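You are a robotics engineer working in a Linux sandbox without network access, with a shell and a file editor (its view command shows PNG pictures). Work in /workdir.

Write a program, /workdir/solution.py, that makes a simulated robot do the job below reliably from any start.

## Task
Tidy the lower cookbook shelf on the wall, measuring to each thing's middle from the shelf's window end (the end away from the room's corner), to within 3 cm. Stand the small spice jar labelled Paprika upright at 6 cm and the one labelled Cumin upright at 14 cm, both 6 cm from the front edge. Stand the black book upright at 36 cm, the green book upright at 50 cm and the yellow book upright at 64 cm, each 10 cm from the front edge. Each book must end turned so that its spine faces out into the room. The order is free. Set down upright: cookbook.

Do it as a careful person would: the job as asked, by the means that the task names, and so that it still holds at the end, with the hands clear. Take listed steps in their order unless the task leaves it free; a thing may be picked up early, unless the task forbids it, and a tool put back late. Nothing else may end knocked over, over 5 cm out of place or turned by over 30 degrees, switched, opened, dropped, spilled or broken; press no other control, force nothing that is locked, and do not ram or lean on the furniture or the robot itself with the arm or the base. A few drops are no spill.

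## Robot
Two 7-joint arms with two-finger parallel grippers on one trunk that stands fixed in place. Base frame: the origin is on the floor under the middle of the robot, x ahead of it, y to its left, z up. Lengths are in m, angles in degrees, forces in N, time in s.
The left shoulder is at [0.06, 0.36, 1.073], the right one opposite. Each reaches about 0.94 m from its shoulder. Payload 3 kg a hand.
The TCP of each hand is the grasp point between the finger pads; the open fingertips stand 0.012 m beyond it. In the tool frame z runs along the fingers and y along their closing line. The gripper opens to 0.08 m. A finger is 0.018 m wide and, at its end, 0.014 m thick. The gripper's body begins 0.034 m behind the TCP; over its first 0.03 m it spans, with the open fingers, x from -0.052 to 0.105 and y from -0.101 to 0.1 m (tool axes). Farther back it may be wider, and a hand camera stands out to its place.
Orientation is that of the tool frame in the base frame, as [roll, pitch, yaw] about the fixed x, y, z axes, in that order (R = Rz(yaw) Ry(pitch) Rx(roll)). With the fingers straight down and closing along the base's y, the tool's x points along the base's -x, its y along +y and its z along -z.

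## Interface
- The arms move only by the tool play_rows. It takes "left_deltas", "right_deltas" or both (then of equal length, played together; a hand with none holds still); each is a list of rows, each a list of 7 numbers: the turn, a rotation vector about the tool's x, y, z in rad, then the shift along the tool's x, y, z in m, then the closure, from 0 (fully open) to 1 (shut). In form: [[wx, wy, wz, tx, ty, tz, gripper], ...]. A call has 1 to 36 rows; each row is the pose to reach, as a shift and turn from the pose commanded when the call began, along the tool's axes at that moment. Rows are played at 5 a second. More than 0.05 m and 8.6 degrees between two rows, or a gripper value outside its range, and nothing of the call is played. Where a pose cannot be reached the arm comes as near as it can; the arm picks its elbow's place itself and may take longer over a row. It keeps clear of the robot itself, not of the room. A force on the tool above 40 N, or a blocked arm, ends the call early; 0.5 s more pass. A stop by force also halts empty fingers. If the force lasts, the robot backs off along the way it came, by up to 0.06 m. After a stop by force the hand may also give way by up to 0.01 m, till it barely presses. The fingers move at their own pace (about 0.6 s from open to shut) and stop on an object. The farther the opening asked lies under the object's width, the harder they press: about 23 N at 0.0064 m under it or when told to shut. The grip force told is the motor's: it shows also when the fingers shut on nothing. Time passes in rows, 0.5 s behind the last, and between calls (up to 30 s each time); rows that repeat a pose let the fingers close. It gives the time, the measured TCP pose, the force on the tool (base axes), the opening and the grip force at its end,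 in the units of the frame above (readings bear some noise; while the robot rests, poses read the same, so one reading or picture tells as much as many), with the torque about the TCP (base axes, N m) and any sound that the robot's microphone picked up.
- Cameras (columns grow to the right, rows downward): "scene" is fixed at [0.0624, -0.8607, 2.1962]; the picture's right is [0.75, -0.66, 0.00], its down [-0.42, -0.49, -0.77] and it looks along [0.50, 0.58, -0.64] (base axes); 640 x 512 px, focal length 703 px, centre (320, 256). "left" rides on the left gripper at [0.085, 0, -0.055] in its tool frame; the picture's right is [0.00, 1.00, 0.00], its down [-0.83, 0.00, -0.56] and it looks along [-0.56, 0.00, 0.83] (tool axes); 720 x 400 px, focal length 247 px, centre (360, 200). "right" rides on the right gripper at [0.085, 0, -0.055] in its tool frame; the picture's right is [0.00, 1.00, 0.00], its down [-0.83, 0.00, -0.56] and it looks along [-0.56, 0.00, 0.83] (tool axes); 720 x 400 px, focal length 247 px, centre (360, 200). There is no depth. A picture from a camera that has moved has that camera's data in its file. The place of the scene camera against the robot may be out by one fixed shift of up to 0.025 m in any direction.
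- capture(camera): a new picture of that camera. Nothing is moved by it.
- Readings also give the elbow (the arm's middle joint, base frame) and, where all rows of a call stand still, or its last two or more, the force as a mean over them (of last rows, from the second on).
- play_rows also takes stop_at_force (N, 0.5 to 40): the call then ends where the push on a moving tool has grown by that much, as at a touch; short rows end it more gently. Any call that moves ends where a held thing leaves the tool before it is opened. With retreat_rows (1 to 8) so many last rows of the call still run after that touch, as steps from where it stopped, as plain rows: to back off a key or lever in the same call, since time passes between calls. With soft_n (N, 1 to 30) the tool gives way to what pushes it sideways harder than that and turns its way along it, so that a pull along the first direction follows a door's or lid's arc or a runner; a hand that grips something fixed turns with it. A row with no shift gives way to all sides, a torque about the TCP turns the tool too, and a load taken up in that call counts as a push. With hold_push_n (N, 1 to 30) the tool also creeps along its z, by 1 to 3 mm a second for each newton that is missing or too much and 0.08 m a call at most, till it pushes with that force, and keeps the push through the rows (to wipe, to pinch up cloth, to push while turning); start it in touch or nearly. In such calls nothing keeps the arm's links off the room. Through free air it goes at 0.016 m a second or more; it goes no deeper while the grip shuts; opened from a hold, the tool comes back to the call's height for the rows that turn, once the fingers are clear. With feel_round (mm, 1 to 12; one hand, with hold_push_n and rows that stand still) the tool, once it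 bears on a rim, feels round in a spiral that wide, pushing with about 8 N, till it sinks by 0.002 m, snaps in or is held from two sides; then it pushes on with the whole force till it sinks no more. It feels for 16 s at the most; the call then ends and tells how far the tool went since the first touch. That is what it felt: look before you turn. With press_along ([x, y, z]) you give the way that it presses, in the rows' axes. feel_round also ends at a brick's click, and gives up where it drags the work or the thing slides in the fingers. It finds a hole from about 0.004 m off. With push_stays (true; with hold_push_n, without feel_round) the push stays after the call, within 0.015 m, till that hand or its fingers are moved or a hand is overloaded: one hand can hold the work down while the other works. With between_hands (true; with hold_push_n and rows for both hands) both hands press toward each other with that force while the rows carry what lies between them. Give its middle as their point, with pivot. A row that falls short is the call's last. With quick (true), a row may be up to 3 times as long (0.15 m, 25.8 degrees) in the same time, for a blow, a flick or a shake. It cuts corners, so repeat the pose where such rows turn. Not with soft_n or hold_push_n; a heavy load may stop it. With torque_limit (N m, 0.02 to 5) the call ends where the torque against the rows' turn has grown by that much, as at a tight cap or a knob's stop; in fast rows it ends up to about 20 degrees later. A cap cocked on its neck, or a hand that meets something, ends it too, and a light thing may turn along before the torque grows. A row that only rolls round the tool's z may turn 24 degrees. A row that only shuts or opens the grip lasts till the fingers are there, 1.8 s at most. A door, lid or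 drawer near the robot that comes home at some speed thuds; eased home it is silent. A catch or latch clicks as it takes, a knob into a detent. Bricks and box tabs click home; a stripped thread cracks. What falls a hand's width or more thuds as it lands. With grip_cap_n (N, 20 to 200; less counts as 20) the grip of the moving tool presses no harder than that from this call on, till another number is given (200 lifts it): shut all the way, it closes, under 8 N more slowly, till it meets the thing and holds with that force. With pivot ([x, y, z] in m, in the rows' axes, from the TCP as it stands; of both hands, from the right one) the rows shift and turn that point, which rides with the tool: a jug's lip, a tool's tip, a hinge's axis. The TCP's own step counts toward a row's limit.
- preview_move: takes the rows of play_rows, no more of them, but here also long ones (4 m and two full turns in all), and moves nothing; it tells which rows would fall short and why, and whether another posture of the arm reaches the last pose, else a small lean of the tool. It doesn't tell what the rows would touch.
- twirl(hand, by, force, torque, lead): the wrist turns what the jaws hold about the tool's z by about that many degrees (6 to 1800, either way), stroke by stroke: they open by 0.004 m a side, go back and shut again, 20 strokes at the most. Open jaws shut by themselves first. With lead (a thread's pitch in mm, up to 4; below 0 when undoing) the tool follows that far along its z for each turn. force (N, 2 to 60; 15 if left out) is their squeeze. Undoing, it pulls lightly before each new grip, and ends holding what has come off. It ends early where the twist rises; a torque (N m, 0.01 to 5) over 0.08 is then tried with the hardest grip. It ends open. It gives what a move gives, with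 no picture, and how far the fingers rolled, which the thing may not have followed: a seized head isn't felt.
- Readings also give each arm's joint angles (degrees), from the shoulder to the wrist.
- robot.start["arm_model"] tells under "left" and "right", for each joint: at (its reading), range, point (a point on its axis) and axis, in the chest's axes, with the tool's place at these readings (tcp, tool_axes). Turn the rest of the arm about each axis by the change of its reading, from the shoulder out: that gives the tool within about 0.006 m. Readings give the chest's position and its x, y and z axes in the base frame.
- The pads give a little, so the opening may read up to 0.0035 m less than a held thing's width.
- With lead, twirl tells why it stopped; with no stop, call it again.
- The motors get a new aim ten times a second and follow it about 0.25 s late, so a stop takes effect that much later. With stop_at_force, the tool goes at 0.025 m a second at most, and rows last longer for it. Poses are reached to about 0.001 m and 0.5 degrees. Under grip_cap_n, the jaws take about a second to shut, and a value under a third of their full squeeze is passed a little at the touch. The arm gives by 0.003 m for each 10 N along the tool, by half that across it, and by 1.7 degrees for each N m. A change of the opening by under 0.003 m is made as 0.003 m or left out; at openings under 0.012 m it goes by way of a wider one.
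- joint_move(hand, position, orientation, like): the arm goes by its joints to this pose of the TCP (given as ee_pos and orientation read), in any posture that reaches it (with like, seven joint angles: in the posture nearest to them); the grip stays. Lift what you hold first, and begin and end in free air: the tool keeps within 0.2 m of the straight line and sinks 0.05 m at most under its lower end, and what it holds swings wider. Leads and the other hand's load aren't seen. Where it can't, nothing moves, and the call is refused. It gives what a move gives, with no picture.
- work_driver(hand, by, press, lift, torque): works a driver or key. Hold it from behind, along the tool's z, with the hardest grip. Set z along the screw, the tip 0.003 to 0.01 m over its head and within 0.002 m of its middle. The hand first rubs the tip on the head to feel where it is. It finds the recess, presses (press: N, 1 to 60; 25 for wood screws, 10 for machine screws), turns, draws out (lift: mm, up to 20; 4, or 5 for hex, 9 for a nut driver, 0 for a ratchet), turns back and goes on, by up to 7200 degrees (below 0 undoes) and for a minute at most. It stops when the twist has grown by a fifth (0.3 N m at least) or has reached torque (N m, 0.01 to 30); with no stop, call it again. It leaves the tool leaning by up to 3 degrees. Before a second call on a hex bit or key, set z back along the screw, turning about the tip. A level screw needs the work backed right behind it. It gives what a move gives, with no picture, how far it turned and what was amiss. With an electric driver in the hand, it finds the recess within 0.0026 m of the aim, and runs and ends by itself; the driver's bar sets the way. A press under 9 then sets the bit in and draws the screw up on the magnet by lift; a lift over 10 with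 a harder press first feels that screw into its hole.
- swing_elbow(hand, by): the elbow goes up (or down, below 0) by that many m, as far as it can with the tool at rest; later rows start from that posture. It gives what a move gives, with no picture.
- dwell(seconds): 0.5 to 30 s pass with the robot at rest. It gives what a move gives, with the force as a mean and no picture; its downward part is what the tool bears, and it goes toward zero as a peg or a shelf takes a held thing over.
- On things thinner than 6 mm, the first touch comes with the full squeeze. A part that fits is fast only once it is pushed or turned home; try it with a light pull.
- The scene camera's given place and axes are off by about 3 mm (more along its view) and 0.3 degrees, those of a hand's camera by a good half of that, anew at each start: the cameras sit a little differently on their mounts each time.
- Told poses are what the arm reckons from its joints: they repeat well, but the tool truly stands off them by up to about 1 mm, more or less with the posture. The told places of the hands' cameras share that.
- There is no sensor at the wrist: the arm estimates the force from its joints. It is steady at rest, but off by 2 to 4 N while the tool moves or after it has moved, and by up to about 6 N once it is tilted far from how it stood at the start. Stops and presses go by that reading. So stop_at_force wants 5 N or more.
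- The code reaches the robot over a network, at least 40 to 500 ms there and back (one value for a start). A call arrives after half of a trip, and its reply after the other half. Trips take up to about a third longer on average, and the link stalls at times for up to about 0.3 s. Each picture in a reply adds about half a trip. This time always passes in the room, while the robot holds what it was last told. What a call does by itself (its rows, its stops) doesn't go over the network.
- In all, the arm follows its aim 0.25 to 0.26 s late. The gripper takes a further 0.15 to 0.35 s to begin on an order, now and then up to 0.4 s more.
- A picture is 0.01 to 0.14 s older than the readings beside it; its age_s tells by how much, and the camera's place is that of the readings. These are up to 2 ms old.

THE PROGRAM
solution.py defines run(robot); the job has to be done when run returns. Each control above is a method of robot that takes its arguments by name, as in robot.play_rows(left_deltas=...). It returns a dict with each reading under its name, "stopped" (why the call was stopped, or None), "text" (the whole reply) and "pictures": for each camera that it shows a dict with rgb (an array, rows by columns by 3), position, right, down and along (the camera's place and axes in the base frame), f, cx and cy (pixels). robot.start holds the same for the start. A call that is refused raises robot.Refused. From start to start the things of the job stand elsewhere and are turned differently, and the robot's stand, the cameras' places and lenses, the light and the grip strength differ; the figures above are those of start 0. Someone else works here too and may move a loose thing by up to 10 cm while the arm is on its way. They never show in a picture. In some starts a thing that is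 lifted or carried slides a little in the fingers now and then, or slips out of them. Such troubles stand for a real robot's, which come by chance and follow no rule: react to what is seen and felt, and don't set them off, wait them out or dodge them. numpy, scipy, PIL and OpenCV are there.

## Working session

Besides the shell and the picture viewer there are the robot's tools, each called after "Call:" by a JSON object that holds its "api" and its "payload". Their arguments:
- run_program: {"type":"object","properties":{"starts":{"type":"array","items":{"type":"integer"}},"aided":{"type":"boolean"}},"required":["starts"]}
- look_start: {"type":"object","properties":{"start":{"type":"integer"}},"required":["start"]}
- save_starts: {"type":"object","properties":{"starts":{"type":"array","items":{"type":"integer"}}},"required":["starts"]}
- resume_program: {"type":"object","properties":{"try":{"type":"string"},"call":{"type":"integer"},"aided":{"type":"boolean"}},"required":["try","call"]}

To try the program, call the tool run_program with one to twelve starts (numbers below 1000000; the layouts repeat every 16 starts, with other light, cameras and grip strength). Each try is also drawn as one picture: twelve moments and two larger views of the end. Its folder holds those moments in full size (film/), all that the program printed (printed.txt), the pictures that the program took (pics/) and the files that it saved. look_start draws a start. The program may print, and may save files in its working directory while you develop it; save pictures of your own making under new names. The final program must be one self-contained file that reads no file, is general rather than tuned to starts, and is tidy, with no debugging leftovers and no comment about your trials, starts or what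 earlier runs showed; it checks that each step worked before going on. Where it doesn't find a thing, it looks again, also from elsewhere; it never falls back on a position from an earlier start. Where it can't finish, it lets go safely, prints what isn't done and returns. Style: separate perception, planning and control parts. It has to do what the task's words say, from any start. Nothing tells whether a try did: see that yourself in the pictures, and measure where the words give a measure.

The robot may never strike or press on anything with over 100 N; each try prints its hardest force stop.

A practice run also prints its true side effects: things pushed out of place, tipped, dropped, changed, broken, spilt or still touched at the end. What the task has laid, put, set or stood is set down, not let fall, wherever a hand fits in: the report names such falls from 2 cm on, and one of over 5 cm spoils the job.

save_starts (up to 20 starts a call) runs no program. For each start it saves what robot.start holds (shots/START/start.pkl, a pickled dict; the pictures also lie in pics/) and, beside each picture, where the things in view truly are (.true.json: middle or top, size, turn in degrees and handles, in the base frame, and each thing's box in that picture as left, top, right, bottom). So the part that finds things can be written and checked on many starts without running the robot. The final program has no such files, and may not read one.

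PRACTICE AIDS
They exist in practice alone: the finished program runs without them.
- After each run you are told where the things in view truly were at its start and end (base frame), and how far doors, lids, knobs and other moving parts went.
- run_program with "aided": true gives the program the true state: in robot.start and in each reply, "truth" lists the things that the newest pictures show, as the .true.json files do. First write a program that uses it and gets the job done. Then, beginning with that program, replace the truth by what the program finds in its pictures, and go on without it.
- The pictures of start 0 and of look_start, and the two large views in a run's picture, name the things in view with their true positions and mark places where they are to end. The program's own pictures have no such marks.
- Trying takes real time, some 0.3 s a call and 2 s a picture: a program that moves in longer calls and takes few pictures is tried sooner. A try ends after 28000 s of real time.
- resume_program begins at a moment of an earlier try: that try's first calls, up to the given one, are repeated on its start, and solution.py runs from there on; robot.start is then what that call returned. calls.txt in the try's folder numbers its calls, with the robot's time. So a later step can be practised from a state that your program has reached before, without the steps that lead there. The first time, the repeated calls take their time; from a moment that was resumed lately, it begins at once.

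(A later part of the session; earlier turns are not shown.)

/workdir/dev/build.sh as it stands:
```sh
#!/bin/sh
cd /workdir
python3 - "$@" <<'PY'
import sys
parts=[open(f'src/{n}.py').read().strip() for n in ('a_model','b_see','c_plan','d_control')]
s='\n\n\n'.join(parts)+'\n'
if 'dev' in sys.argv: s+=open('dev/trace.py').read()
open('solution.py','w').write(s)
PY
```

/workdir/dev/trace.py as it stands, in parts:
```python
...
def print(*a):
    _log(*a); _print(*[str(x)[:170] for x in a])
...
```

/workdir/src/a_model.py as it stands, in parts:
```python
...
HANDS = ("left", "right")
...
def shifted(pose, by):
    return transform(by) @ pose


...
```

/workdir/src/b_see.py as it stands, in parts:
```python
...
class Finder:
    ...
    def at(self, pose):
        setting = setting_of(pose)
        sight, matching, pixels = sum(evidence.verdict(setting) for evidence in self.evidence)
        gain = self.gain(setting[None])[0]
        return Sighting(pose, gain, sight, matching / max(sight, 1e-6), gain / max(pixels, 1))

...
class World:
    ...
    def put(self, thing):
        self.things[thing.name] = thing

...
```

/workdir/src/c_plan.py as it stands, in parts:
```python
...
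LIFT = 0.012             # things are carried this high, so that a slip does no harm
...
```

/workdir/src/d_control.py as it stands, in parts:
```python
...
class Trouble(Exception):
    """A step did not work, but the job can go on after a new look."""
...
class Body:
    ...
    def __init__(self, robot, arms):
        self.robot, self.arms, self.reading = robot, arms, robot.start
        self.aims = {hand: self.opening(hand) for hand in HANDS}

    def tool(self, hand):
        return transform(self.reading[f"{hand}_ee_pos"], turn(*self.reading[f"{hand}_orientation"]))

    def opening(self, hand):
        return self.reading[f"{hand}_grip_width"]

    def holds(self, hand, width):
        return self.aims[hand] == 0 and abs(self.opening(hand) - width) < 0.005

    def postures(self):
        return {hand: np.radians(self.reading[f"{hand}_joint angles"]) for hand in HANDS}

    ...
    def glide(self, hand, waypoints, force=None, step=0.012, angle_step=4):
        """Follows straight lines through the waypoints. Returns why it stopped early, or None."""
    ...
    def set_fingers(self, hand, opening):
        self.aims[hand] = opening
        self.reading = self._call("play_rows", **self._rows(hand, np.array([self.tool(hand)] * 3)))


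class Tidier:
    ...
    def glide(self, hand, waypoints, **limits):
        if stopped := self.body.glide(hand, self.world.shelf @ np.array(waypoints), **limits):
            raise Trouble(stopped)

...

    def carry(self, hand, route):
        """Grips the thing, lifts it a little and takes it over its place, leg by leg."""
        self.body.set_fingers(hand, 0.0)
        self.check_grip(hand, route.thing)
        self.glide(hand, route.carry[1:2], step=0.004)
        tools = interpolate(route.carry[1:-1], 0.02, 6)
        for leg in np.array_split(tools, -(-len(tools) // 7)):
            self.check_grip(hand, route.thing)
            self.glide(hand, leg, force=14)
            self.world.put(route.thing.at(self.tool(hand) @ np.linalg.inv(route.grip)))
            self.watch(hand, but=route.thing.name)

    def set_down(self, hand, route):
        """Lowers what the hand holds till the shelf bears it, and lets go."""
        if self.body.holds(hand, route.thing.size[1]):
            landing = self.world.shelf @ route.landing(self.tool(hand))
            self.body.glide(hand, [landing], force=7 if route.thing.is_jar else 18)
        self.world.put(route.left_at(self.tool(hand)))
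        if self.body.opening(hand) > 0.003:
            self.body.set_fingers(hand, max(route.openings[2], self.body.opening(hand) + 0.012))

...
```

```bash
cd /workdir; cat > dev/w1.py <<'E'
import glob,re
for f in sorted(glob.glob('runs/*/trace.txt')):
    L=open(f).read().splitlines(); cur=None; out=None
    for l in L:
        if l.startswith('MOVE'):
            cur=l; out=None
        m=re.match(r'\s+(\d+) play_ (\w+) t\d+ \((\S+) (\S+) (\S+)\) F \[(.*?)\] w (\S+) (\S+) \[.*?\] ?(.*)',l)
        if m and cur and cur.split()[1] in('bla','gre','yel'):
            F=[float(x) for x in m[6].split(',')]; w=float(m[7]); g=float(m[8])
            if g>10 and w>0.02:
                if out is None: out=[]; base=F
                out.append('%+.1f/%+.0f%s%s'%(F[2]-base[2],F[1]-base[1],'(w%.1f)'%(w*1000) if out and abs(w-w0)>0.0003 else '','!' if m[9].startswith('stop') else ''))
                if len(out)==1: w0=w
            elif out:
                print(f[5:17],' '.join(cur.split()[1:2]+cur.split()[4:5]+cur.split()[6:9]),'g%.0f'%g0,*out[1:]); out=None
            if g>10: g0=g
        m=re.search(r'pic \w+ .*?(%s)\(\S+ \S+ (\S+) y\S+ t(\d+)\)'%(cur.split()[1] if cur else 'x'),l)
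        if m and out: out.append('[z%s t%s]'%(m[2][2:],m[3]))
E
python3 dev/w1.py | cut -c1-200
```

```text
010_start4/t bla p-0 up z0.100 d0.023 g21 -9.3/+0 -5.6/+2 [z107 t5] -5.7/+2 [z106 t5] +1.5/+2
010_start4/t bla p-0 up z0.100 d0.017 g22 -6.2/-2 -4.4/-1 [z107 t5] +2.2/+0
010_start4/t gre p-0 up z0.100 d0.023 g22 -9.8/+2 -7.2/+3 [z112 t5] -5.5/+1 [z111 t5] +2.7/+3
010_start4/t yel p22 up z0.175 d0.019 g22 -7.5/-0 +2.5/+2(w36.9) [z111 t3] +2.2/+3(w40.4) [z111 t10] +1.9/+1(w37.9)!
010_start4/t yel p8 up z0.100 d0.025 g21 -7.2/+1 -5.3/+4 [z117 t5] +1.4/+1
010_start7/t bla p-0 up z0.100 d0.023 g44 -7.1/-3 -7.3/-2 [z109 t4] [z108 t5] -3.9/-2 [z107 t5] -5.1/-2 [z106 t5] +3.0/-1
010_start7/t gre p40 down z0.192 d0.011 g44 -7.9/+1 -8.5/+0 [z116 t1] -9.3/+0 [z115 t1] -2.2/-1
010_start7/t yel p22 up z0.175 d0.019 g44 -9.6/+0 -7.4/+2 [z117 t5] -4.7/+3 [z116 t4] +4.9/+4
011_start10/ bla p-0 up z0.100 d0.023 g34 -7.6/-1 -5.1/+0 [z107 t6] -4.0/+0 [z106 t4] +4.5/+2
011_start10/ gre p-0 up z0.100 d0.023 g34 -8.3/+1 -4.2/+1 [z112 t6] -3.6/+2 [z111 t5] +1.8/+0
011_start10/ yel p8 up z0.100 d0.025 g34 -5.4/+1 -4.8/+3 [z117 t5] -3.9/+2 [z117 t5] +1.5/+0
011_start13/ bla p-0 up z0.100 d0.017 g37 -9.2/+1 -6.3/+4 [z107 t5] -6.5/+4 [z106 t5] +1.7/+2
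011_start13/ gre p-0 up z0.100 d0.023 g37 -8.1/-1 +2.5/+5 [z105 t0] -1.0/-3! -0.4/+1!
011_start13/ gre p-0 up z0.100 d0.017 g37 -7.9/-0(w33.9) -6.2/+1(w33.9) [z112 t6] +1.9/-0(w33.9)
011_start13/ yel p-0 up z0.100 d0.029 g37 -9.1/-1 -5.3/+2 [z118 t6] -3.9/+3 [z117 t5] +3.8/+2
011_start14/ bla p-0 up z0.100 d0.023 g34 -6.6/+2 -4.0/+3 [z107 t6] -3.6/+4 [z107 t6] +0.8/+3
011_start14/ gre p-0 up z0.100 d0.023 g35 -6.7/-0 -4.1/+2 [z112 t6] -3.5/+2 [z112 t5] +4.5/+2
011_start14/ yel p22 up z0.175 d0.019 g35 -10.0/-1 -6.4/+1 [z117 t5] -5.9/+0 [z117 t5] +3.3/-0
011_start15/ bla p-0 up z0.100 d0.023 g23 -8.4/+1 -5.1/+4 [z108 t6] -5.1/+3 [z107 t5] +2.2/-1
011_start15/ gre p8 up z0.100 d0.019 g24 -6.8/-1 -3.4/+1 [z112 t6] -1.2/+1 [z111 t5] +3.2/-0
011_start15/ yel p8 up z0.100 d0.025 g24 -7.7/+0 -4.2/+2 [z116 t4] -4.7/+0 [z116 t5] +5.3/-2
011_start21/ bla p-0 up z0.100 d0.023 g40 -5.0/-1 -4.0/+0 [z107 t5] -4.9/+1 [z107 t5] -4.8/-1 [z107 t5] -0.6/-1
011_start21/ gre p40 down z0.192 d0.011 g40 -8.4/-0 -8.1/-0 [z113 t4] -2.8/+1 [z111 t5] +5.3/+3
011_start21/ yel p40 down z0.202 d0.023 g40 -8.9/+1 -8.8/+2 [z117 t5] -4.5/+2 [z117 t5] +7.4/+6
011_start37/ bla p-0 up z0.100 d0.017 g42 -8.1/+2 +3.5/+3 [z100 t1] [z100 t0] +0.9/+0! +1.1/+5!
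011_start37/ bla p-0 up z0.100 d0.029 g42 -8.4/+1 -7.6/+1 [z113 t0] -2.5/+3
011_start37/ gre p40 down z0.192 d0.011 g42 -8.4/-1 -8.4/-1 [z116 t2] -3.6/-1 [z111 t5] +8.6/+3
011_start37/ yel p40 down z0.202 d0.017 g42 -7.9/+0 -8.2/-0 [z118 t6] -5.7/+1 [z117 t5] +5.7/+4
011_start8/t bla p-0 up z0.100 d0.023 g33 -7.5/-2 -6.0/-0 [z107 t5] -4.7/+1 [z106 t5] +0.6/-1
011_start8/t gre p40 down z0.192 d0.011 g33 -6.9/-1 -4.8/+2 [z112 t5] -2.8/+2 [z111 t5] +4.8/-0
011_start8/t yel p30 up z0.180 d0.013 g32 -8.1/+1 +2.1/+4(w36.5) [z111 t2] +0.0/+3! -0.3/+1!
011_start8/t yel p15 up z0.160 d0.017 g33 -9.6/+1 -4.8/+3 [z117 t5] +7.3/+0
011_start9/t bla p-0 up z0.100 d0.023 g23 -4.8/-2 -2.8/-1 [z108 t6] -1.6/-0 [z107 t5] -2.5/-1 [z106 t5] +3.1/-5
011_start9/t gre p8 up z0.100 d0.019 g23 -5.7/-0 -2.9/+0 [z112 t6] -3.5/-0 [z111 t5] +1.8/-1
011_start9/t yel p34 down z0.198 d0.021 g23 -6.8/+1 -3.9/+1 [z118 t6] -3.0/+1(w36.4) [z117 t5] +2.7/+1
011_start9/t yel p34 down z0.198 d0.021 g23 -8.3/+1(w36.4) -4.4/-1(w36.1) [z117 t5] +2.7/-0(w36.1)
013_start101 bla p-0 up z0.100 d0.017 g41 -8.2/+3(w36.0) -6.3/+4(w36.0) -6.1/+3(w36.0) +0.0/+3(w36.0)
013_start101 gre p40 down z0.192 d0.011 g41 -10.7/+1 -7.7/+3 -8.0/+3 -1.3/+2
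013_start101 yel p40 down z0.202 d0.023 g41 -8.9/+2 -7.3/+2 -2.9/+2 +2.6/+2!
013_start102 bla p-0 up z0.100 d0.023 g31 -7.8/-0 -3.7/+1 -4.5/+2 -2.2/+0 +4.5/+1
013_start102 gre p-0 up z0.100 d0.023 g32 -7.2/-1 -5.7/+1 -6.5/-2 +3.4/+0
013_start102 yel p-0 up z0.100 d0.029 g31 -8.0/-1 -4.3/+3 -4.7/+2 +2.3/+1
013_start103 bla p-0 up z0.100 d0.023 g41 -0.2/-1 +3.3/+4 +4.0/+3 +4.0/-2! -0.7/+0!
013_start103 gre p8 up z0.100 d0.019 g41 -9.9/-0 -8.4/+0 -8.8/-0 +0.9/-0
013_start103 yel p8 up z0.100 d0.013 g41 -9.5/+1 -5.1/+5 -5.5/+4 +3.2/+2
013_start104 bla p-0 up z0.100 d0.017 g28 -7.1/+2 -2.6/+1 -4.4/+2 +1.6/+2
013_start104 gre p8 up z0.100 d0.013 g28 -4.4/-1 -2.2/+0 +4.0/-2
013_start104 gre p-0 up z0.100 d0.023 g28 -9.0/+0 -3.0/-0 +2.4/+1
013_start104 yel p8 up z0.100 d0.025 g27 -7.9/-0 -5.1/-2 -6.5/+2 +3.7/-2
013_start107 bla p-0 up z0.100 d0.023 g44 -5.8/+2 -7.1/+2 -7.4/+2 -6.8/+2 -4.5/+2
013_start107 gre p8 up z0.100 d0.013 g44 -5.8/-1 -5.0/+0 -2.7/+2 +4.4/-1
013_start107 yel p8 up z0.100 d0.025 g44 -8.7/+1 -6.4/+2 -4.8/+1 +1.6/+0
013_start108 bla p-0 up z0.100 d0.023 g42 -9.6/+2 -11.3/+2 -5.3/+4 -5.1/+2 +2.4/+1
013_start108 gre p8 up z0.100 d0.019 g42 -7.8/+1 -6.2/+2 -6.0/-1 -1.5/+0
013_start108 yel p34 down z0.198 d0.021 g42 -8.9/+2 -7.1/+2 -4.8/+3 -0.1/+1
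013_start112 bla p-0 up z0.100 d0.023 g32 -8.9/+1 -5.5/+4 -4.9/+2 -2.6/-0 +2.4/+3
013_start112 gre p8 up z0.100 d0.019 g32 -8.0/-2 -3.9/+2 -4.9/-0 +1.6/-0
013_start112 yel p34 down z0.198 d0.021 g32 -11.0/-0 -9.0/-0 -4.2/+2 +2.1/-1
013_start113 bla p-0 up z0.100 d0.023 g32 -6.6/+1 -3.3/+3 -4.0/+2 -2.2/+2 +6.0/+2
013_start113 gre p40 down z0.192 d0.011 g33 -8.0/-0 -4.7/+0 -4.1/+3 +4.8/+1
013_start113 yel p22 up z0.175 d0.019 g33 -8.0/+1 -3.0/+3 -4.6/+2 +7.2/+2
013_start114 bla p-0 up z0.100 d0.023 g45 -8.7/-1 -9.4/+3 -10.1/-0 -5.7/+0
013_start114 gre p-0 up z0.100 d0.023 g45 -9.0/+1 -6.8/-0 -8.6/+2 -4.2/+0
013_start114 yel p22 up z0.175 d0.013 g46 -10.0/+1 -6.3/+4 -5.3/+3 +5.7/+3
013_start115 bla p-0 up z0.100 d0.023 g43 -9.8/+0 -9.0/+1 -4.5/+2 -3.3/+0 +4.0/+1
013_start115 gre p-0 up z0.100 d0.023 g43 -8.5/-2 -9.3/-1 -8.0/-1 -0.9/-2
013_start115 yel p8 up z0.100 d0.025 g43 -8.2/-0 -4.5/+1 -5.1/+0 -3.0/+0
014_start0/t bla p-0 up z0.100 d0.023 g24 -5.9/-1 -2.6/+0 [z107 t5] -1.0/-1 [z106 t4] -1.4/-2 [z106 t4] +5.1/-3
014_start0/t gre p-0 up z0.100 d0.029 g23 -4.5/+2 +0.8/+6 [z113 t6] -2.5/+2 [z111 t5] +7.6/+1
014_start0/t yel p8 up z0.100 d0.025 g23 -7.7/+1 -5.3/+1 [z118 t5] -7.4/+2 [z117 t5] +2.8/-1
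014_start6/t bla p-0 up z0.100 d0.023 g40 -7.0/-1 -7.4/-1 [z110 t2] -7.0/-2 [z110 t3] -1.9/-2
014_start6/t gre p-0 up z0.100 d0.029 g41 -6.6/-0(w33.9) -6.9/-0(w33.9) [z116 t1] -7.6/-0(w33.9) [z115 t1] -1.8/+0(w33.9)
014_start6/t yel p-0 up z0.100 d0.023 g41 -8.2/+1 -4.4/+2 [z118 t6] -5.4/+2 [z117 t5] +2.0/+3
015_start3/t bla p-0 up z0.100 d0.005 g31 -5.7/+1 -2.3/-2 [z107 t5] +3.7/-0(w35.8)
015_start3/t gre p-0 up z0.100 d0.005 g31 -5.4/-1 -3.1/+2 [z111 t5] +3.8/+0
015_start3/t yel p40 down z0.202 d0.005 g31 -8.5/+0 -4.9/+3 [z116 t4] +3.0/+2
015_start3/t bla p-0 up z0.100 d0.029 g31 -7.8/+0 -6.1/+2 [z108 t6] -2.1/+3 [z108 t6] +2.0/-0
015_start3/t gre p-0 up z0.100 d0.029 g31 -6.2/-1 -3.4/-2 [z112 t6] -3.7/-1 [z112 t6] +3.0/+1
015_start3/t yel p8 up z0.100 d0.019 g31 -8.0/-1 -4.0/+1 [z117 t5] -4.1/+2 [z116 t5] +3.6/-0
015_start6/t bla p-0 up z0.100 d0.005 g41 -6.7/+2 -4.8/+3 [z107 t5] +2.8/+2
015_start6/t gre p-0 up z0.100 d0.005 g41 -6.7/+0 -6.4/+1 [z111 t5] +4.4/+1
015_start6/t yel p40 down z0.202 d0.005 g41 -7.8/+2 -5.0/+3 [z116 t4] +2.4/+2
015_start6/t bla p-0 up z0.100 d0.029 g41 -7.5/-3 -9.0/-3 [z111 t0] -8.3/-2 [z111 t0] -4.3/-2
015_start6/t gre p-0 up z0.100 d0.029 g42 -8.8/+1 -8.0/+2 [z118 t1] -9.1/+0 [z117 t1] -5.8/+1
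015_start6/t yel p-0 up z0.100 d0.029 g41 -7.3/+1 -5.3/+2 [z118 t6] -5.7/+2 [z117 t5] +2.0/+3
016_start11/ bla p-0 up z0.100 d0.011 g23 -6.8/+1 -6.3/+2 [z107 t5] -5.9/+2 [z106 t4] +5.7/+0
016_start11/ gre p8 up z0.100 d0.007 g23 -9.2/+1 -5.3/+3 [z111 t5] -3.6/-0 [z110 t4] +7.3/-2
016_start11/ yel p8 up z0.100 d0.025 g23 -8.2/+1 -4.5/+2 [z117 t5] -5.6/+2(w36.5) [z116 t4] +9.3/-1
016_start2/t bla p-0 up z0.100 d0.023 g27 -4.8/-0 -2.8/+2 [z107 t6] [z107 t5] -2.8/+3 [z106 t5] +5.7/+2
016_start2/t gre p-0 up z0.100 d0.023 g27 -8.3/+1 -4.3/+2 [z112 t5] -6.1/+1 [z111 t5] +1.0/+4
016_start2/t yel p22 up z0.175 d0.019 g27 -6.7/-0 -3.2/+1 [z117 t5] -2.6/+1 [z116 t4] +5.9/-1
016_start5/t bla p-0 up z0.100 d0.017 g43 -7.1/+0 +3.7/+4 [z100 t0] +7.1/+4 [z100 t0] +0.4/+2!
016_start5/t gre p40 down z0.192 d0.011 g43 -7.5/+1 -6.7/+0 [z112 t5] -4.6/+1 [z111 t5] +3.4/+2
016_start5/t yel p40 down z0.202 d0.023 g43 -10.2/-1 -8.5/+2 [z118 t6] -3.4/+1 [z117 t5] +3.9/+3
016_start9/t bla p-0 up z0.100 d0.023 g23 -3.8/-0 -2.4/+3 [z107 t5] -2.6/+2 [z106 t5] +0.0/+1 [z106 t4] +4.2/+2
016_start9/t yel p34 down z0.198 d0.021 g22 -8.7/+2 -0.7/-0 [z118 t5] +8.4/-1
016_start9/t gre p34 down z0.188 d0.021 g23 -5.9/-1(w33.9) -3.1/+1(w33.9) [z112 t6] -2.6/+3 [z111 t5] +5.2/-1(w33.9)
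016_start9/t yel p34 down z0.198 d0.021 g23 -8.4/+1 -5.4/+2 [z117 t5] -4.7/+2(w36.4) [z116 t4] +1.5/+3
023_start200 bla p-0 up z0.100 d0.023 g25 -6.1/-1 -3.6/+1 [z108 t6] -3.8/+1 [z106 t5] -3.4/-2 [z106 t4] [z106 t5] +6.3/+1
023_start200 gre p40 down z0.192 d0.011 g26 -8.4/-2 -3.8/-1 [z112 t5] -4.3/+0 [z111 t5] +4.7/-2
023_start200 yel p34 down z0.198 d0.021 g25 -8.0/+3 -4.5/+3 [z117 t5] -2.5/+4 [z116 t5] +4.1/+3
023_start204 bla p-0 up z0.100 d0.023 g40 -8.8/-0 -7.4/+1 [z107 t6] -4.0/+2 [z107 t5] +4.5/+2
023_start204 gre p8 up z0.100 d0.019 g40 -8.6/+1 -7.9/+1 [z118 t0] -7.3/+2 [z116 t1] -5.0/+1
023_start204 yel p34 down z0.198 d0.021 g40 -9.9/+1 +0.8/+4(w36.5) [z111 t3] +6.1/+6(w37.6) [z111 t5] -3.1/+1(w36.5)!
023_start205 bla p-0 up z0.100 d0.023 g25 -6.4/-0 -4.5/+2 [z108 t6] -3.9/+2 [z106 t5] +3.5/+4
023_start205 gre p-0 up z0.100 d0.023 g25 -5.4/-1 -2.8/-1 [z112 t5] -3.3/+1 [z111 t5] +6.2/+2
023_start205 yel p-0 up z0.100 d0.029 g25 -7.2/+0 -6.5/+1 [z118 t5] -4.8/+3 [z117 t5] +1.7/+1
023_start211 bla p-0 up z0.100 d0.023 g36 -9.8/-2 -6.7/-0 [z108 t6] -6.9/+0 [z107 t5] -7.3/-3 [z107 t5] +0.8/-3
023_start211 gre p-0 up z0.100 d0.023 g38 -6.8/-1 -8.5/-1 [z114 t4] -6.3/-0 [z113 t4] -1.2/-0
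023_start211 yel p8 up z0.100 d0.025 g37 -9.0/+0 -1.5/+3 [z117 t5] -1.3/+5 [z117 t5] +1.0/+1!
023_start337 bla p-0 up z0.100 d0.023 g24 -6.7/-2 -3.7/-2 [z107 t6] -3.0/-2 [z106 t5] +4.6/-2
023_start337 gre p40 down z0.192 d0.011 g24 -7.6/-1 -4.4/+2 [z111 t5] -5.0/+2 [z112 t5] +4.2/-1
023_start337 yel p34 down z0.198 d0.021 g24 -9.0/-1(w35.8) -7.0/+1(w35.8) [z117 t5] -4.5/+2 [z116 t4] +4.0/+0(w35.8)
023_start365 bla p-0 up z0.100 d0.023 g42 -9.2/-0 -7.7/+1 [z107 t5] -4.5/+2 [z106 t5] -0.6/+1
023_start365 gre p-0 up z0.100 d0.023 g41 -6.3/+1 -7.1/+4 [z116 t2] -6.5/+1 [z114 t3] +2.9/+1
023_start365 yel p-0 up z0.100 d0.029 g42 -8.3/+2 -4.2/+2 [z118 t6] -5.2/+3 [z118 t6] -1.7/+2
```

```bash
cd /workdir; cp -r src dev/src_023; python3 - <<'E'
p='src/d_control.py'; s=open(p).read()
s=s.replace('''        self.aims = {hand: self.opening(hand) for hand in HANDS}

    def tool''','''        self.aims = {hand: self.opening(hand) for hand in HANDS}
        self.tares = {hand: 0.0 for hand in HANDS}       # the upward force when the fingers last moved

    def tool''')
s=s.replace('''    def postures(self):
        return {hand: np.radians''','''    def feels_weight(self, hand):
        return self.reading[f"{hand}_contact_force"][2] < self.tares[hand]

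    def postures(self):
        return {hand: np.radians''')
s=s.replace('''np.array([self.tool(hand)] * 3)))
''','''np.array([self.tool(hand)] * 3)))
        self.tares[hand] = self.reading[f"{hand}_contact_force"][2]
''')
s=s.replace('''    def carry(self, hand, route):
        """Grips''','''    def drags(self, hand, thing):
        """Whether a carried book has slid down onto the shelf. A jar is too light to tell."""
        return not thing.is_jar and not self.body.feels_weight(hand)

    def carry(self, hand, route):
        """Grips''')
s=s.replace('''            self.world.put(route.thing.at(self.tool(hand) @ np.linalg.inv(route.grip)))
''','''            if self.drags(hand, route.thing):
                raise Trouble(f"the {route.thing.name} seems to have slid down in the fingers")
            self.world.put(route.thing.at(self.tool(hand) @ np.linalg.inv(route.grip)))
''')
s=s.replace('''        if self.body.holds(hand, route.thing.size[1]):
            landing =''','''        if self.body.holds(hand, route.thing.size[1]):
            if self.drags(hand, route.thing):    # a dragged book leans; lifted again, it hangs straight
                self.body.glide(hand, [shifted(self.body.tool(hand), (0, 0, LIFT))], step=0.004)
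            landing =''')
open(p,'w').write(s)
E
diff dev/src_023/d_control.py src/d_control.py; dev/build.sh dev; python3 -c "import solution"
```

```text
25a26
>         self.tares = {hand: 0.0 for hand in HANDS}       # the upward force when the fingers last moved
35a37,39
>     def feels_weight(self, hand):
>         return self.reading[f"{hand}_contact_force"][2] < self.tares[hand]
> 
77a82
>         self.tares[hand] = self.reading[f"{hand}_contact_force"][2]
201a207,210
>     def drags(self, hand, thing):
>         """Whether a carried book has slid down onto the shelf. A jar is too light to tell."""
>         return not thing.is_jar and not self.body.feels_weight(hand)
> 
210a220,221
>             if self.drags(hand, route.thing):
>                 raise Trouble(f"the {route.thing.name} seems to have slid down in the fingers")
216a228,229
>             if self.drags(hand, route.thing):    # a dragged book leans; lifted again, it hangs straight
>                 self.body.glide(hand, [shifted(self.body.tool(hand), (0, 0, LIFT))], step=0.004)
```

Call:
{"api": "run_program", "payload": {"starts": [4,13,37,204,103,8], "aided": true}}

```text
start 4: the program ran to its end; ended at 246 s after 140 calls; force stops 0; side effects: none; picture: runs/024_start4/film.png
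truly, at the start (base frame, m): paprika jar middle [0.682, -0.17, 1.209], turned -21.0 degrees; lower cookbook shelf top [0.74, -0.01, 1.16], turned 90.0 degrees; cumin jar middle [0.665, 0.038, 1.209], turned -81.0 degrees; cookbook middle [0.715, 0.153, 1.26], turned -90.0 degrees; cookbook middle [0.71, 0.239, 1.265], turned -90.0 degrees; cookbook middle [0.72, 0.329, 1.27], turned -90.0 degrees; paprika jar flip lid middle [0.682, -0.171, 1.261], turned to -0.0 degrees (shut 0.0, open 125.0); woven basket middle [0.714, -0.26, 1.57], turned -90.0 degrees; cumin jar flip lid middle [0.664, 0.038, 1.261], turned to -0.0 degrees (shut 0.0, open 125.0)
truly, at the end (base frame, m): paprika jar middle [0.688, -0.388, 1.209], turned -30.0 degrees; cumin jar middle [0.688, -0.308, 1.209], turned -106.0 degrees; cookbook middle [0.727, -0.089, 1.26], turned -90.0 degrees; cookbook middle [0.73, 0.051, 1.265], turned -90.0 degrees; cookbook middle [0.729, 0.191, 1.27], turned -90.0 degrees; cumin jar flip lid middle [0.687, -0.308, 1.261], turned to -0.0 degrees (shut 0.0, open 125.0); woven basket middle [0.714, -0.26, 1.57], turned -90.0 degrees; paprika jar flip lid middle [0.687, -0.389, 1.261], turned to -0.0 degrees (shut 0.0, open 125.0); cookbook middle [0.729, 0.297, 1.531], turned -88.0 degrees
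truly, parts that move: paprika jar flip lid turns from 0 (shut) to 125 (open) degrees: -0 at the start, -0 to -0 on the way, -0 at the end; cumin jar flip lid turns from 0 (shut) to 125 (open) degrees: -0 at the start, -0 to -0 on the way, -0 at the end; waffle iron lid turns from 0 (shut) to 100 (open) degrees: -0 at the start, -0 to -0 on the way, -0 at the end; end unit top drawer slides from 0 (shut) to 370 (open) mm: 0 at the start, 0 to 0 on the way, 0 at the end; water filter tap turns from 0 (shut) to 45 (open) degrees: 0 at the start, 0 to 0 on the way, 0 at the end
SURVEY pap(50 275) cum(35 485) bla(91 601 y0) gre(86 688 y0) yel(94 781 y-0)
MOVE pap right c0.9 p12 y-15 up z0.065 d0.019 
MOVE cum right c0.6 p12 y0 up z0.065 d0.019 
MOVE bla right c0.4 p-0 y0 up z0.100 d0.023 
MOVE gre right c0.5 p-0 y0 up z0.100 d0.023 
MOVE yel left c1.3 p8 y-0 up z0.100 d0.019 
SURVEY pap(56 59) cum(52 139) bla(98 359 y0) gre(101 496 y1) yel(102 639 y2)
Done: both jars and all three books stand in their places.
END cpu 38 real 710

start 13: the program ran to its end; ended at 285 s after 143 calls; force stops 0; side effects: none; picture: runs/024_start13/film.png
truly, at the start (base frame, m): paprika jar middle [0.609, -0.186, 1.209], turned -112.0 degrees; lower cookbook shelf top [0.64, -0.01, 1.16], turned 90.0 degrees; cumin jar middle [0.609, -0.028, 1.209], turned -98.0 degrees; cookbook middle [0.615, 0.153, 1.26], turned -90.0 degrees; cookbook middle [0.61, 0.239, 1.265], turned -90.0 degrees; cookbook middle [0.62, 0.329, 1.27], turned -90.0 degrees; woven basket middle [0.614, -0.26, 1.57], turned -90.0 degrees; cumin jar flip lid middle [0.608, -0.028, 1.261], turned to -0.0 degrees (shut 0.0, open 125.0); cookbook middle [0.629, 0.297, 1.531], turned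 -88.0 degrees; paprika jar flip lid middle [0.608, -0.186, 1.261], turned to -0.0 degrees (shut 0.0, open 125.0)
truly, at the end (base frame, m): paprika jar middle [0.59, -0.387, 1.209], turned -124.0 degrees; cumin jar middle [0.592, -0.308, 1.209], turned -98.0 degrees; cookbook middle [0.629, -0.089, 1.26], turned -90.0 degrees; cookbook middle [0.629, 0.052, 1.265], turned -90.0 degrees; cookbook middle [0.63, 0.191, 1.27], turned -90.0 degrees; cumin jar flip lid middle [0.591, -0.308, 1.261], turned to -0.0 degrees (shut 0.0, open 125.0); woven basket middle [0.614, -0.26, 1.57], turned -90.0 degrees; cookbook middle [0.629, 0.297, 1.531], turned -88.0 degrees; paprika jar flip lid middle [0.589, -0.387, 1.261], turned to -0.0 degrees (shut 0.0, open 125.0)
truly, parts that move: cumin jar flip lid turns from 0 (shut) to 125 (open) degrees: -0 at the start, -0 to -0 on the way, -0 at the end; paprika jar flip lid turns from 0 (shut) to 125 (open) degrees: -0 at the start, -0 to -0 on the way, -0 at the end; waffle iron lid turns from 0 (shut) to 100 (open) degrees: -0 at the start, -0 to -0 on the way, -0 at the end
SURVEY pap(78 262) cum(77 421) bla(87 603 y0) gre(80 690 y1) yel(89 781 y0)
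MOVE pap right c1.0 p22 y-15 up z0.069 d0.019 
MOVE cum left c0.6 p12 y0 up z0.065 d0.019 
MOVE bla right c0.6 p-0 y0 up z0.100 d0.023 
MOVE gre right c0.5 p-0 y1 up z0.100 d0.023 
MOVE yel right c0.7 p-0 y0 up z0.100 d0.029 
SURVEY pap(61 61) cum(59 140) bla(101 361 y0) gre(97 501 y2) yel(99 641 y1)
Done: both jars and all three books stand in their places.
END cpu 40 real 841

start 37: the program ran to its end; ended at 453 s after 180 calls; force stops 0; side effects: none; picture: runs/024_start37/film.png
truly, at the start (base frame, m): paprika jar middle [0.521, 0.322, 1.209], turned 16.0 degrees; lower cookbook shelf top [0.46, 0.445, 1.16], turned 135.0 degrees; cumin jar middle [0.407, 0.45, 1.209], turned -135.0 degrees; cookbook middle [0.327, 0.543, 1.26], turned -45.0 degrees; cookbook middle [0.262, 0.6, 1.265], turned -45.0 degrees; cookbook middle [0.206, 0.671, 1.27], turned -45.0 degrees; cumin jar flip lid middle [0.406, 0.451, 1.261], turned to -0.0 degrees (shut 0.0, open 125.0); paprika jar flip lid middle [0.521, 0.321, 1.261], turned to -0.0 degrees (shut 0.0, open 125.0); cookbook middle [0.235, 0.655, 1.531], turned -43.0 degrees; woven basket middle [0.618, 0.25, 1.57], turned -45.0 degrees
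truly, at the end (base frame, m): paprika jar middle [0.689, 0.139, 1.209], turned -5.0 degrees; cumin jar middle [0.636, 0.199, 1.209], turned 173.0 degrees; cookbook middle [0.519, 0.394, 1.26], turned -46.0 degrees; cookbook middle [0.406, 0.481, 1.265], turned -45.0 degrees; cookbook middle [0.31, 0.578, 1.27], turned -46.0 degrees; cookbook middle [0.235, 0.655, 1.531], turned -43.0 degrees; cumin jar flip lid middle [0.636, 0.2, 1.261], turned to -0.0 degrees (shut 0.0, open 125.0); paprika jar flip lid middle [0.689, 0.138, 1.261], turned to -0.0 degrees (shut 0.0, open 125.0); woven basket middle [0.618, 0.25, 1.57], turned -45.0 degrees
truly, parts that move: cumin jar flip lid turns from 0 (shut) to 125 (open) degrees: -0 at the start, -0 to -0 on the way, -0 at the end; paprika jar flip lid turns from 0 (shut) to 125 (open) degrees: -0 at the start, -0 to -0 on the way, -0 at the end; waffle iron lid turns from 0 (shut) to 100 (open) degrees: -0 at the start, -0 to -0 on the way, -0 at the end; waffle iron switch turns from 0 (shut) to 44 (open) degrees: -0 at the start, -0 to -0 on the way, -0 at the end
SURVEY pap(64 307) cum(73 480) bla(85 602 y0) gre(77 686 y0) yel(87 778 y0)
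MOVE pap right c0.9 p12 y45 up z0.065 d0.020 
MOVE cum left c1.6 p12 y30 up z0.065 d0.019 
MOVE bla right c1.3 p-0 y0 up z0.100 d0.023 
MOVE bla left c0.9 p15 y-0 up z0.140 d0.023 ASIDE [0.12 0.36]
MOVE gre left c5.7 p40 y0 down z0.192 d0.017 
MOVE yel left c3.3 p40 y0 down z0.202 d0.011 
SURVEY pap(57 59) cum(60 139) bla(116 362 y-0) gre(94 500 y1) yel(94 638 y1)
Done: both jars and all three books stand in their places.
END cpu 112 real 1201

start 204: the program ran to its end; ended at 315 s after 168 calls; force stops 0; side effects: none; picture: runs/024_start204/film.png
truly, at the start (base frame, m): paprika jar middle [0.783, -0.045, 1.209], turned -153.0 degrees; lower cookbook shelf top [0.84, -0.01, 1.16], turned 90.0 degrees; cumin jar middle [0.775, 0.045, 1.209], turned 43.0 degrees; cookbook middle [0.815, 0.153, 1.26], turned -90.0 degrees; cookbook middle [0.81, 0.239, 1.265], turned -90.0 degrees; cookbook middle [0.82, 0.329, 1.27], turned -90.0 degrees; paprika jar flip lid middle [0.783, -0.044, 1.261], turned to -0.0 degrees (shut 0.0, open 125.0); cumin jar flip lid middle [0.776, 0.044, 1.261], turned to -0.0 degrees (shut 0.0, open 125.0); woven basket middle [0.814, -0.26, 1.57], turned -90.0 degrees
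truly, at the end (base frame, m): paprika jar middle [0.789, -0.392, 1.209], turned 176.0 degrees; cumin jar middle [0.795, -0.312, 1.209], turned 3.0 degrees; cookbook middle [0.831, -0.09, 1.26], turned -90.0 degrees; cookbook middle [0.832, 0.05, 1.265], turned -90.0 degrees; cookbook middle [0.827, 0.188, 1.27], turned -90.0 degrees; cumin jar flip lid middle [0.795, -0.313, 1.261], turned to -0.0 degrees (shut 0.0, open 125.0); woven basket middle [0.814, -0.26, 1.57], turned -90.0 degrees; cookbook middle [0.829, 0.297, 1.531], turned -88.0 degrees; paprika jar flip lid middle [0.79, -0.391, 1.261], turned to -0.0 degrees (shut 0.0, open 125.0)
truly, parts that move: paprika jar flip lid turns from 0 (shut) to 125 (open) degrees: -0 at the start, -0 to -0 on the way, -0 at the end; cumin jar flip lid turns from 0 (shut) to 125 (open) degrees: -0 at the start, -0 to -0 on the way, -0 at the end; waffle iron lid turns from 0 (shut) to 100 (open) degrees: -0 at the start, -0 to -0 on the way, -0 at the end
SURVEY pap(51 406) cum(44 495) bla(86 604 y0) gre(78 689 y0) yel(88 781 y0)
MOVE pap right c1.1 p12 y60 up z0.065 d0.021 
MOVE cum right c1.5 p12 y15 up z0.065 d0.019 
MOVE bla right c0.6 p-0 y0 up z0.100 d0.023 
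MOVE gre left c2.2 p40 y0 down z0.192 d0.011 
Looking again: the green book seems to have slid down in the fingers
SURVEY pap(59 58) cum(63 136) bla(101 360 y0) gre(82 599 y0) yel(88 780 y0)
MOVE gre right c0.5 p-0 y0 up z0.100 d0.029 
MOVE yel left c1.5 p34 y0 down z0.198 d0.021 
SURVEY pap(59 58) cum(63 136) bla(101 361 y0) gre(99 499 y1) yel(94 639 y1)
Done: both jars and all three books stand in their places.
END cpu 58 real 911

start 103: the program ran to its end; ended at 285 s after 158 calls; force stops 0; side effects: none; picture: runs/024_start103/film.png
truly, at the start (base frame, m): paprika jar middle [0.708, -0.012, 1.209], turned -95.0 degrees; lower cookbook shelf top [0.74, 0.09, 1.16], turned 90.0 degrees; cumin jar middle [0.726, 0.148, 1.209], turned 135.0 degrees; cookbook middle [0.715, 0.253, 1.26], turned -90.0 degrees; cookbook middle [0.71, 0.339, 1.265], turned -90.0 degrees; cookbook middle [0.72, 0.429, 1.27], turned -90.0 degrees; paprika jar flip lid middle [0.707, -0.012, 1.261], turned to -0.0 degrees (shut 0.0, open 125.0); woven basket middle [0.714, -0.16, 1.57], turned -90.0 degrees; cumin jar flip lid middle [0.727, 0.149, 1.261], turned to -0.0 degrees (shut 0.0, open 125.0); cookbook middle [0.729, 0.397, 1.531], turned -88.0 degrees
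truly, at the end (base frame, m): paprika jar middle [0.689, -0.287, 1.209], turned -124.0 degrees; cumin jar middle [0.69, -0.206, 1.209], turned 105.0 degrees; cookbook middle [0.724, 0.013, 1.26], turned -90.0 degrees; cookbook middle [0.727, 0.152, 1.265], turned -90.0 degrees; cookbook middle [0.728, 0.292, 1.27], turned -90.0 degrees; cumin jar flip lid middle [0.691, -0.206, 1.261], turned to -0.0 degrees (shut 0.0, open 125.0); woven basket middle [0.714, -0.16, 1.57], turned -90.0 degrees; paprika jar flip lid middle [0.688, -0.286, 1.261], turned to -0.0 degrees (shut 0.0, open 125.0); cookbook middle [0.729, 0.397, 1.531], turned -88.0 degrees
truly, parts that move: paprika jar flip lid turns from 0 (shut) to 125 (open) degrees: -0 at the start, -0 to -0 on the way, -0 at the end; cumin jar flip lid turns from 0 (shut) to 125 (open) degrees: -0 at the start, -0 to -0 on the way, -0 at the end; waffle iron lid turns from 0 (shut) to 100 (open) degrees: -0 at the start, -0 to -0 on the way, -0 at the end; water filter tap turns from 0 (shut) to 45 (open) degrees: 0 at the start, 0 to 0 on the way, 0 at the end
SURVEY pap(76 334) cum(96 494) bla(89 599 y0) gre(84 686 y0) yel(89 778 y0)
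MOVE pap right c0.6 p12 y0 up z0.065 d0.019 
MOVE cum left c0.9 p12 y30 up z0.065 d0.019 
MOVE bla right c0.6 p-0 y0 up z0.100 d0.023 
MOVE gre left c1.6 p8 y0 up z0.100 d0.019 
MOVE yel left c0.6 p8 y0 up z0.100 d0.025 
SURVEY pap(58 62) cum(55 142) bla(95 360 y0) gre(97 497 y1) yel(100 638 y1)
Done: both jars and all three books stand in their places.
END cpu 40 real 831

start 8: the program ran to its end; ended at 254 s after 155 calls; force stops 0; side effects: none; picture: runs/024_start8/film.png
truly, at the start (base frame, m): paprika jar middle [0.755, -0.114, 1.209], turned -174.0 degrees; lower cookbook shelf top [0.79, 0.04, 1.16], turned 90.0 degrees; cumin jar middle [0.753, -0.006, 1.209], turned 107.0 degrees; cookbook middle [0.765, 0.203, 1.26], turned -90.0 degrees; cookbook middle [0.76, 0.289, 1.265], turned -90.0 degrees; cookbook middle [0.77, 0.379, 1.27], turned -90.0 degrees
truly, at the end (base frame, m): paprika jar middle [0.735, -0.342, 1.209], turned 162.0 degrees; lower cookbook shelf top [0.79, 0.04, 1.16], turned 90.0 degrees; cumin jar middle [0.739, -0.263, 1.209], turned 82.0 degrees; cookbook middle [0.779, -0.045, 1.26], turned -91.0 degrees; cookbook middle [0.779, 0.094, 1.265], turned -91.0 degrees; cookbook middle [0.78, 0.236, 1.27], turned -91.0 degrees; cumin jar flip lid middle [0.74, -0.263, 1.261], turned to -0.0 degrees (shut 0.0, open 125.0); woven basket middle [0.764, -0.21, 1.57], turned -90.0 degrees; paprika jar flip lid middle [0.735, -0.341, 1.261], turned to -0.0 degrees (shut 0.0, open 125.0); cookbook middle [0.779, 0.347, 1.531], turned -88.0 degrees
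truly, parts that move: cumin jar flip lid turns from 0 (shut) to 125 (open) degrees: -0 at the start, -0 to -0 on the way, -0 at the end; paprika jar flip lid turns from 0 (shut) to 125 (open) degrees: -0 at the start, -0 to -0 on the way, -0 at the end; waffle iron lid turns from 0 (shut) to 100 (open) degrees: -0 at the start, -0 to -0 on the way, -0 at the end
SURVEY pap(75 288) cum(73 395) bla(86 605 y0) gre(79 690 y0) yel(89 780 y0)
MOVE pap right c1.2 p12 y0 up z0.065 d0.019 
MOVE cum right c0.5 p12 y0 up z0.065 d0.019 
MOVE bla right c0.5 p-0 y0 up z0.100 d0.023 
Looking again: the black book seems to have slid down in the fingers
SURVEY pap(56 58) cum(57 137) bla(83 491 y-0) gre(79 690 y0) yel(88 780 y0)
MOVE bla left c0.4 p-0 y-0 up z0.100 d0.029 
MOVE gre left c2.1 p8 y0 up z0.100 d0.013 
MOVE yel left c1.0 p8 y0 up z0.100 d0.025 
SURVEY pap(56 58) cum(60 138) bla(101 359 y-1) gre(98 499 y-0) yel(100 641 y0)
Done: both jars and all three books stand in their places.
END cpu 39 real 754
```

```bash
cd /workdir; python3 dev/w1.py | grep ^024 | cut -c1-200; grep -n -B9 -A9 "slid down" runs/024_start204/trace.txt runs/024_start8/trace.txt | cut -d/ -f3- | cut -c10-190
```

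```text
024_start103 bla p-0 up z0.100 d0.023 g41 -11.4/-0 -9.0/-1 [z110 t4] -8.3/-0 [z108 t6] -6.1/-0 [z108 t6] +0.6/-2
024_start103 gre p8 up z0.100 d0.019 g42 -7.7/-1 -7.8/-1 [z114 t4] -7.2/-1 [z112 t4] +2.9/-2
024_start103 yel p8 up z0.100 d0.025 g40 -10.7/+2 -6.2/+4 [z117 t5] -4.5/+7 [z117 t5] +2.2/+3
024_start13/ bla p-0 up z0.100 d0.023 g37 -8.8/-2 -6.5/-0 [z107 t6] [z107 t5] -6.6/+0 [z106 t5] +3.8/-1
024_start13/ gre p-0 up z0.100 d0.023 g37 -9.5/+1(w33.9) -6.2/+4(w33.9) [z113 t6] -5.6/+2(w33.9) [z111 t5] +4.3/+2(w33.9)
024_start13/ yel p-0 up z0.100 d0.029 g37 -10.8/-1 -4.3/+1 [z118 t6] -5.4/+1 [z116 t5] [z116 t4] +3.6/-0
024_start204 bla p-0 up z0.100 d0.023 g40 -6.9/+1 -7.2/+0 [z109 t6] -4.8/+1 [z107 t5] +0.1/+0
024_start204 gre p40 down z0.192 d0.011 g40 -7.8/+1 +2.4/+4(w34.6) +1.9/+0 +2.7/-0!
024_start204 gre p-0 up z0.100 d0.029 g39 -7.2/+0 -6.7/+1 [z114 t3] -1.1/+0
024_start204 yel p34 down z0.198 d0.021 g40 -9.1/+0 -7.5/+0 [z118 t6] -5.0/+3 [z118 t6] -0.1/+0
024_start37/ bla p-0 up z0.100 d0.023 g42 -10.2/+1 -7.8/+1 [z111 t1] [z110 t2] -5.6/+1 [z107 t5] -3.8/-1 [z106 t4] +3.7/+3
024_start37/ bla p15 up z0.140 d0.023 g42 -9.3/+1 -9.0/+2 [z112 t1] -2.4/+2
024_start37/ gre p40 down z0.192 d0.017 g42 -8.8/+1 -9.2/+2 [z115 t1] -9.0/+0 [z114 t2] -2.2/+1
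024_start37/ yel p40 down z0.202 d0.011 g42 -7.0/+1 -7.1/+2 [z116 t5] -2.1/+2 [z116 t4] +9.3/+6
024_start4/t bla p-0 up z0.100 d0.023 g22 -8.2/-1 -5.0/+1 [z107 t5] -4.8/+2 [z106 t4] +5.4/+2
024_start4/t gre p-0 up z0.100 d0.023 g22 -8.1/-3 -5.6/-1 [z112 t5] -5.5/-3 [z111 t5] +3.5/-3
024_start4/t yel p8 up z0.100 d0.019 g22 -7.3/+0 -4.6/+2 [z117 t5] -5.1/+1 [z116 t4] +3.0/-0
024_start8/t bla p-0 up z0.100 d0.023 g33 -6.2/-0 +1.3/+4 -9.3/-2 -4.0/-1!
024_start8/t bla p-0 up z0.100 d0.029 g32 -7.6/-2 -5.1/-0 [z108 t6] -5.2/+1 [z107 t5] +2.7/-3
024_start8/t gre p8 up z0.100 d0.013 g32 -5.8/-1 -2.9/+1 [z112 t6] -2.7/+2 [z112 t6] +1.5/+2
024_start8/t yel p8 up z0.100 d0.025 g33 -9.4/-0 -4.2/+0 [z117 t5] -5.1/+0 [z117 t5] +2.7/-2
-117-      align True gre(77 691 y0)
-118-   98 play_ left t199 (0.015 0.690 0.192) F [0.8, -2.1, 0.1] w 0.06 0.0 [18, 2, -7, 95, -16, 35, 20] 
-119-   99 pic left
-120-   100 play_ left t201 (0.015 0.690 0.192) F [1.2, -1.4, -0.2] w 0.034 40.5 [18, 2, -7, 95, -15, 35, 20] 
-121-   101 play_ left t202 (0.016 0.689 0.202) F [1.7, -0.8, -8.0] w 0.034 40.1 [18, 2, -7, 93, -14, 37, 19] 
-122-   102 play_ left t207 (0.034 0.596 0.209) F [-0.3, 2.1, 2.2] w 0.0346 39.6 [23, 10, -4, 81, -23, 42, 30] 
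-123-   103 play_ left t208 (0.035 0.595 0.220) F [1.5, -1.3, 1.7] w 0.0338 39.8 [22, 11, -4, 79, -21, 43, 29] 
-124-   104 play_ left t210 (0.021 0.597 0.220) F [4.7, -1.6, 2.5] w 0.0338 39.7 [23, 8, -4, 84, -23, 40, 31] stopped in row 3 (left hand): the force on the tool changed by as much 
-125-   105 play_ left t212 (0.021 0.597 0.220) F [2.3, -1.8, 0.0] w 0.0498 0.1 [23, 8, -4, 84, -23, 40, 31] 
:126:Looking again: the green book seems to have slid down in the fingers
-127-   106 play_ left t215 (-0.044 0.596 0.267) F [2.3, -2.0, -1.1] w 0.0498 0.1 [24, -2, -2, 89, -25, 46, 32] 
-128-   107 play_ left t218 (-0.098 0.648 0.268) F [2.6, -1.8, -0.7] w 0.0498 0.1 [24, -12, -6, 95, -12, 55, 14] 
-129-   108 play_ left t220 (-0.163 0.684 0.267) F [2.7, -0.6, -0.3] w 0.0498 0.0 [27, -21, -11, 101, -1, 64, -5] 
-130-   109 pic left gre(0.083 0.598 0.105 y1 t0)
-131-   110 pic right
-132-SURVEY pap(59 58) cum(63 136) bla(101 360 y0) gre(82 599 y0) yel(88 780 y0)
-133-MOVE gre right c0.5 p-0 y0 up z0.100 d0.029 
-134-   111 play_ right t229 (-0.384 0.560 0.028) F [2.7, -0.1, -1.5] w 0.0521 0.1 [22, 5, 34, 95, 6, 90, -70] 
-135-   112 play_ right t232 (-0.467 0.639 -0.041) F [1.4, -0.8, 0.2] w 0.0521 0.1 [36, 18, 42, 91, -17, 91, -88] 

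-76-      align True bla(82 605 y0)
-77-   62 play_ right t111 (0.026 0.603 0.100) F [-2.6, -1.9, 6.2] w 0.063 0.0 [30, 40, 30, 65, -115, 58, -78] 
-78-   63 pic right
-79-   64 play_ right t113 (0.026 0.603 0.100) F [-3.5, -1.8, 6.6] w 0.0359 33.0 [30, 40, 30, 65, -115, 58, -78] 
-80-   65 play_ right t114 (0.026 0.603 0.111) F [-3.9, -2.2, 0.4] w 0.0359 33.0 [28, 40, 32, 64, -115, 58, -80] 
-81-   66 play_ right t120 (0.036 0.490 0.115) F [-3.0, 2.0, 7.9] w 0.0359 33.1 [17, 23, 29, 86, -116, 49, -67] 
-82-   67 play_ right t121 (0.037 0.488 0.124) F [-4.1, -3.8, -2.7] w 0.0359 32.5 [17, 23, 29, 85, -115, 49, -70] 
-83-   68 play_ right t123 (0.026 0.488 0.115) F [-1.9, -3.0, 2.6] w 0.0359 32.8 [18, 21, 28, 89, -117, 50, -66] stopped in row 3 (right hand): the force on the tool changed by as m
-84-   69 play_ right t124 (0.026 0.488 0.115) F [-1.5, -3.0, 6.0] w 0.0521 0.0 [18, 21, 28, 89, -117, 50, -66] 
:85:Looking again: the black book seems to have slid down in the fingers
-86-   70 play_ right t128 (-0.042 0.489 0.114) F [-3.1, -2.6, 7.2] w 0.0521 0.1 [19, 11, 29, 101, -114, 54, -63] 
-87-   71 play_ right t131 (-0.129 0.522 0.058) F [-0.1, -2.2, 4.7] w 0.0521 0.0 [20, 8, 36, 104, -76, 54, -52] 
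-88-   72 play_ right t133 (-0.132 0.401 0.108) F [0.2, -2.1, 3.7] w 0.0521 0.0 [13, -6, 30, 107, -35, 58, -36] 
-89-   73 play_ right t137 (-0.171 0.141 0.265) F [-0.9, -2.0, 2.8] w 0.0521 0.0 [5, -31, 2, 110, 13, 66, -19] 
-90-   74 pic left bla(0.081 0.488 0.100 y0 t0)
-91-   75 pic right
-92-SURVEY pap(56 58) cum(57 137) bla(83 491 y-0) gre(79 690 y0) yel(88 780 y0)
-93-MOVE bla left c0.4 p-0 y-0 up z0.100 d0.029 
-94-   76 play_ left t145 (-0.102 0.585 0.195) F [-2.8, -0.3, 0.6] w 0.08 0.0 [28, -20, -1, 113, -40, 56, -24] 
```

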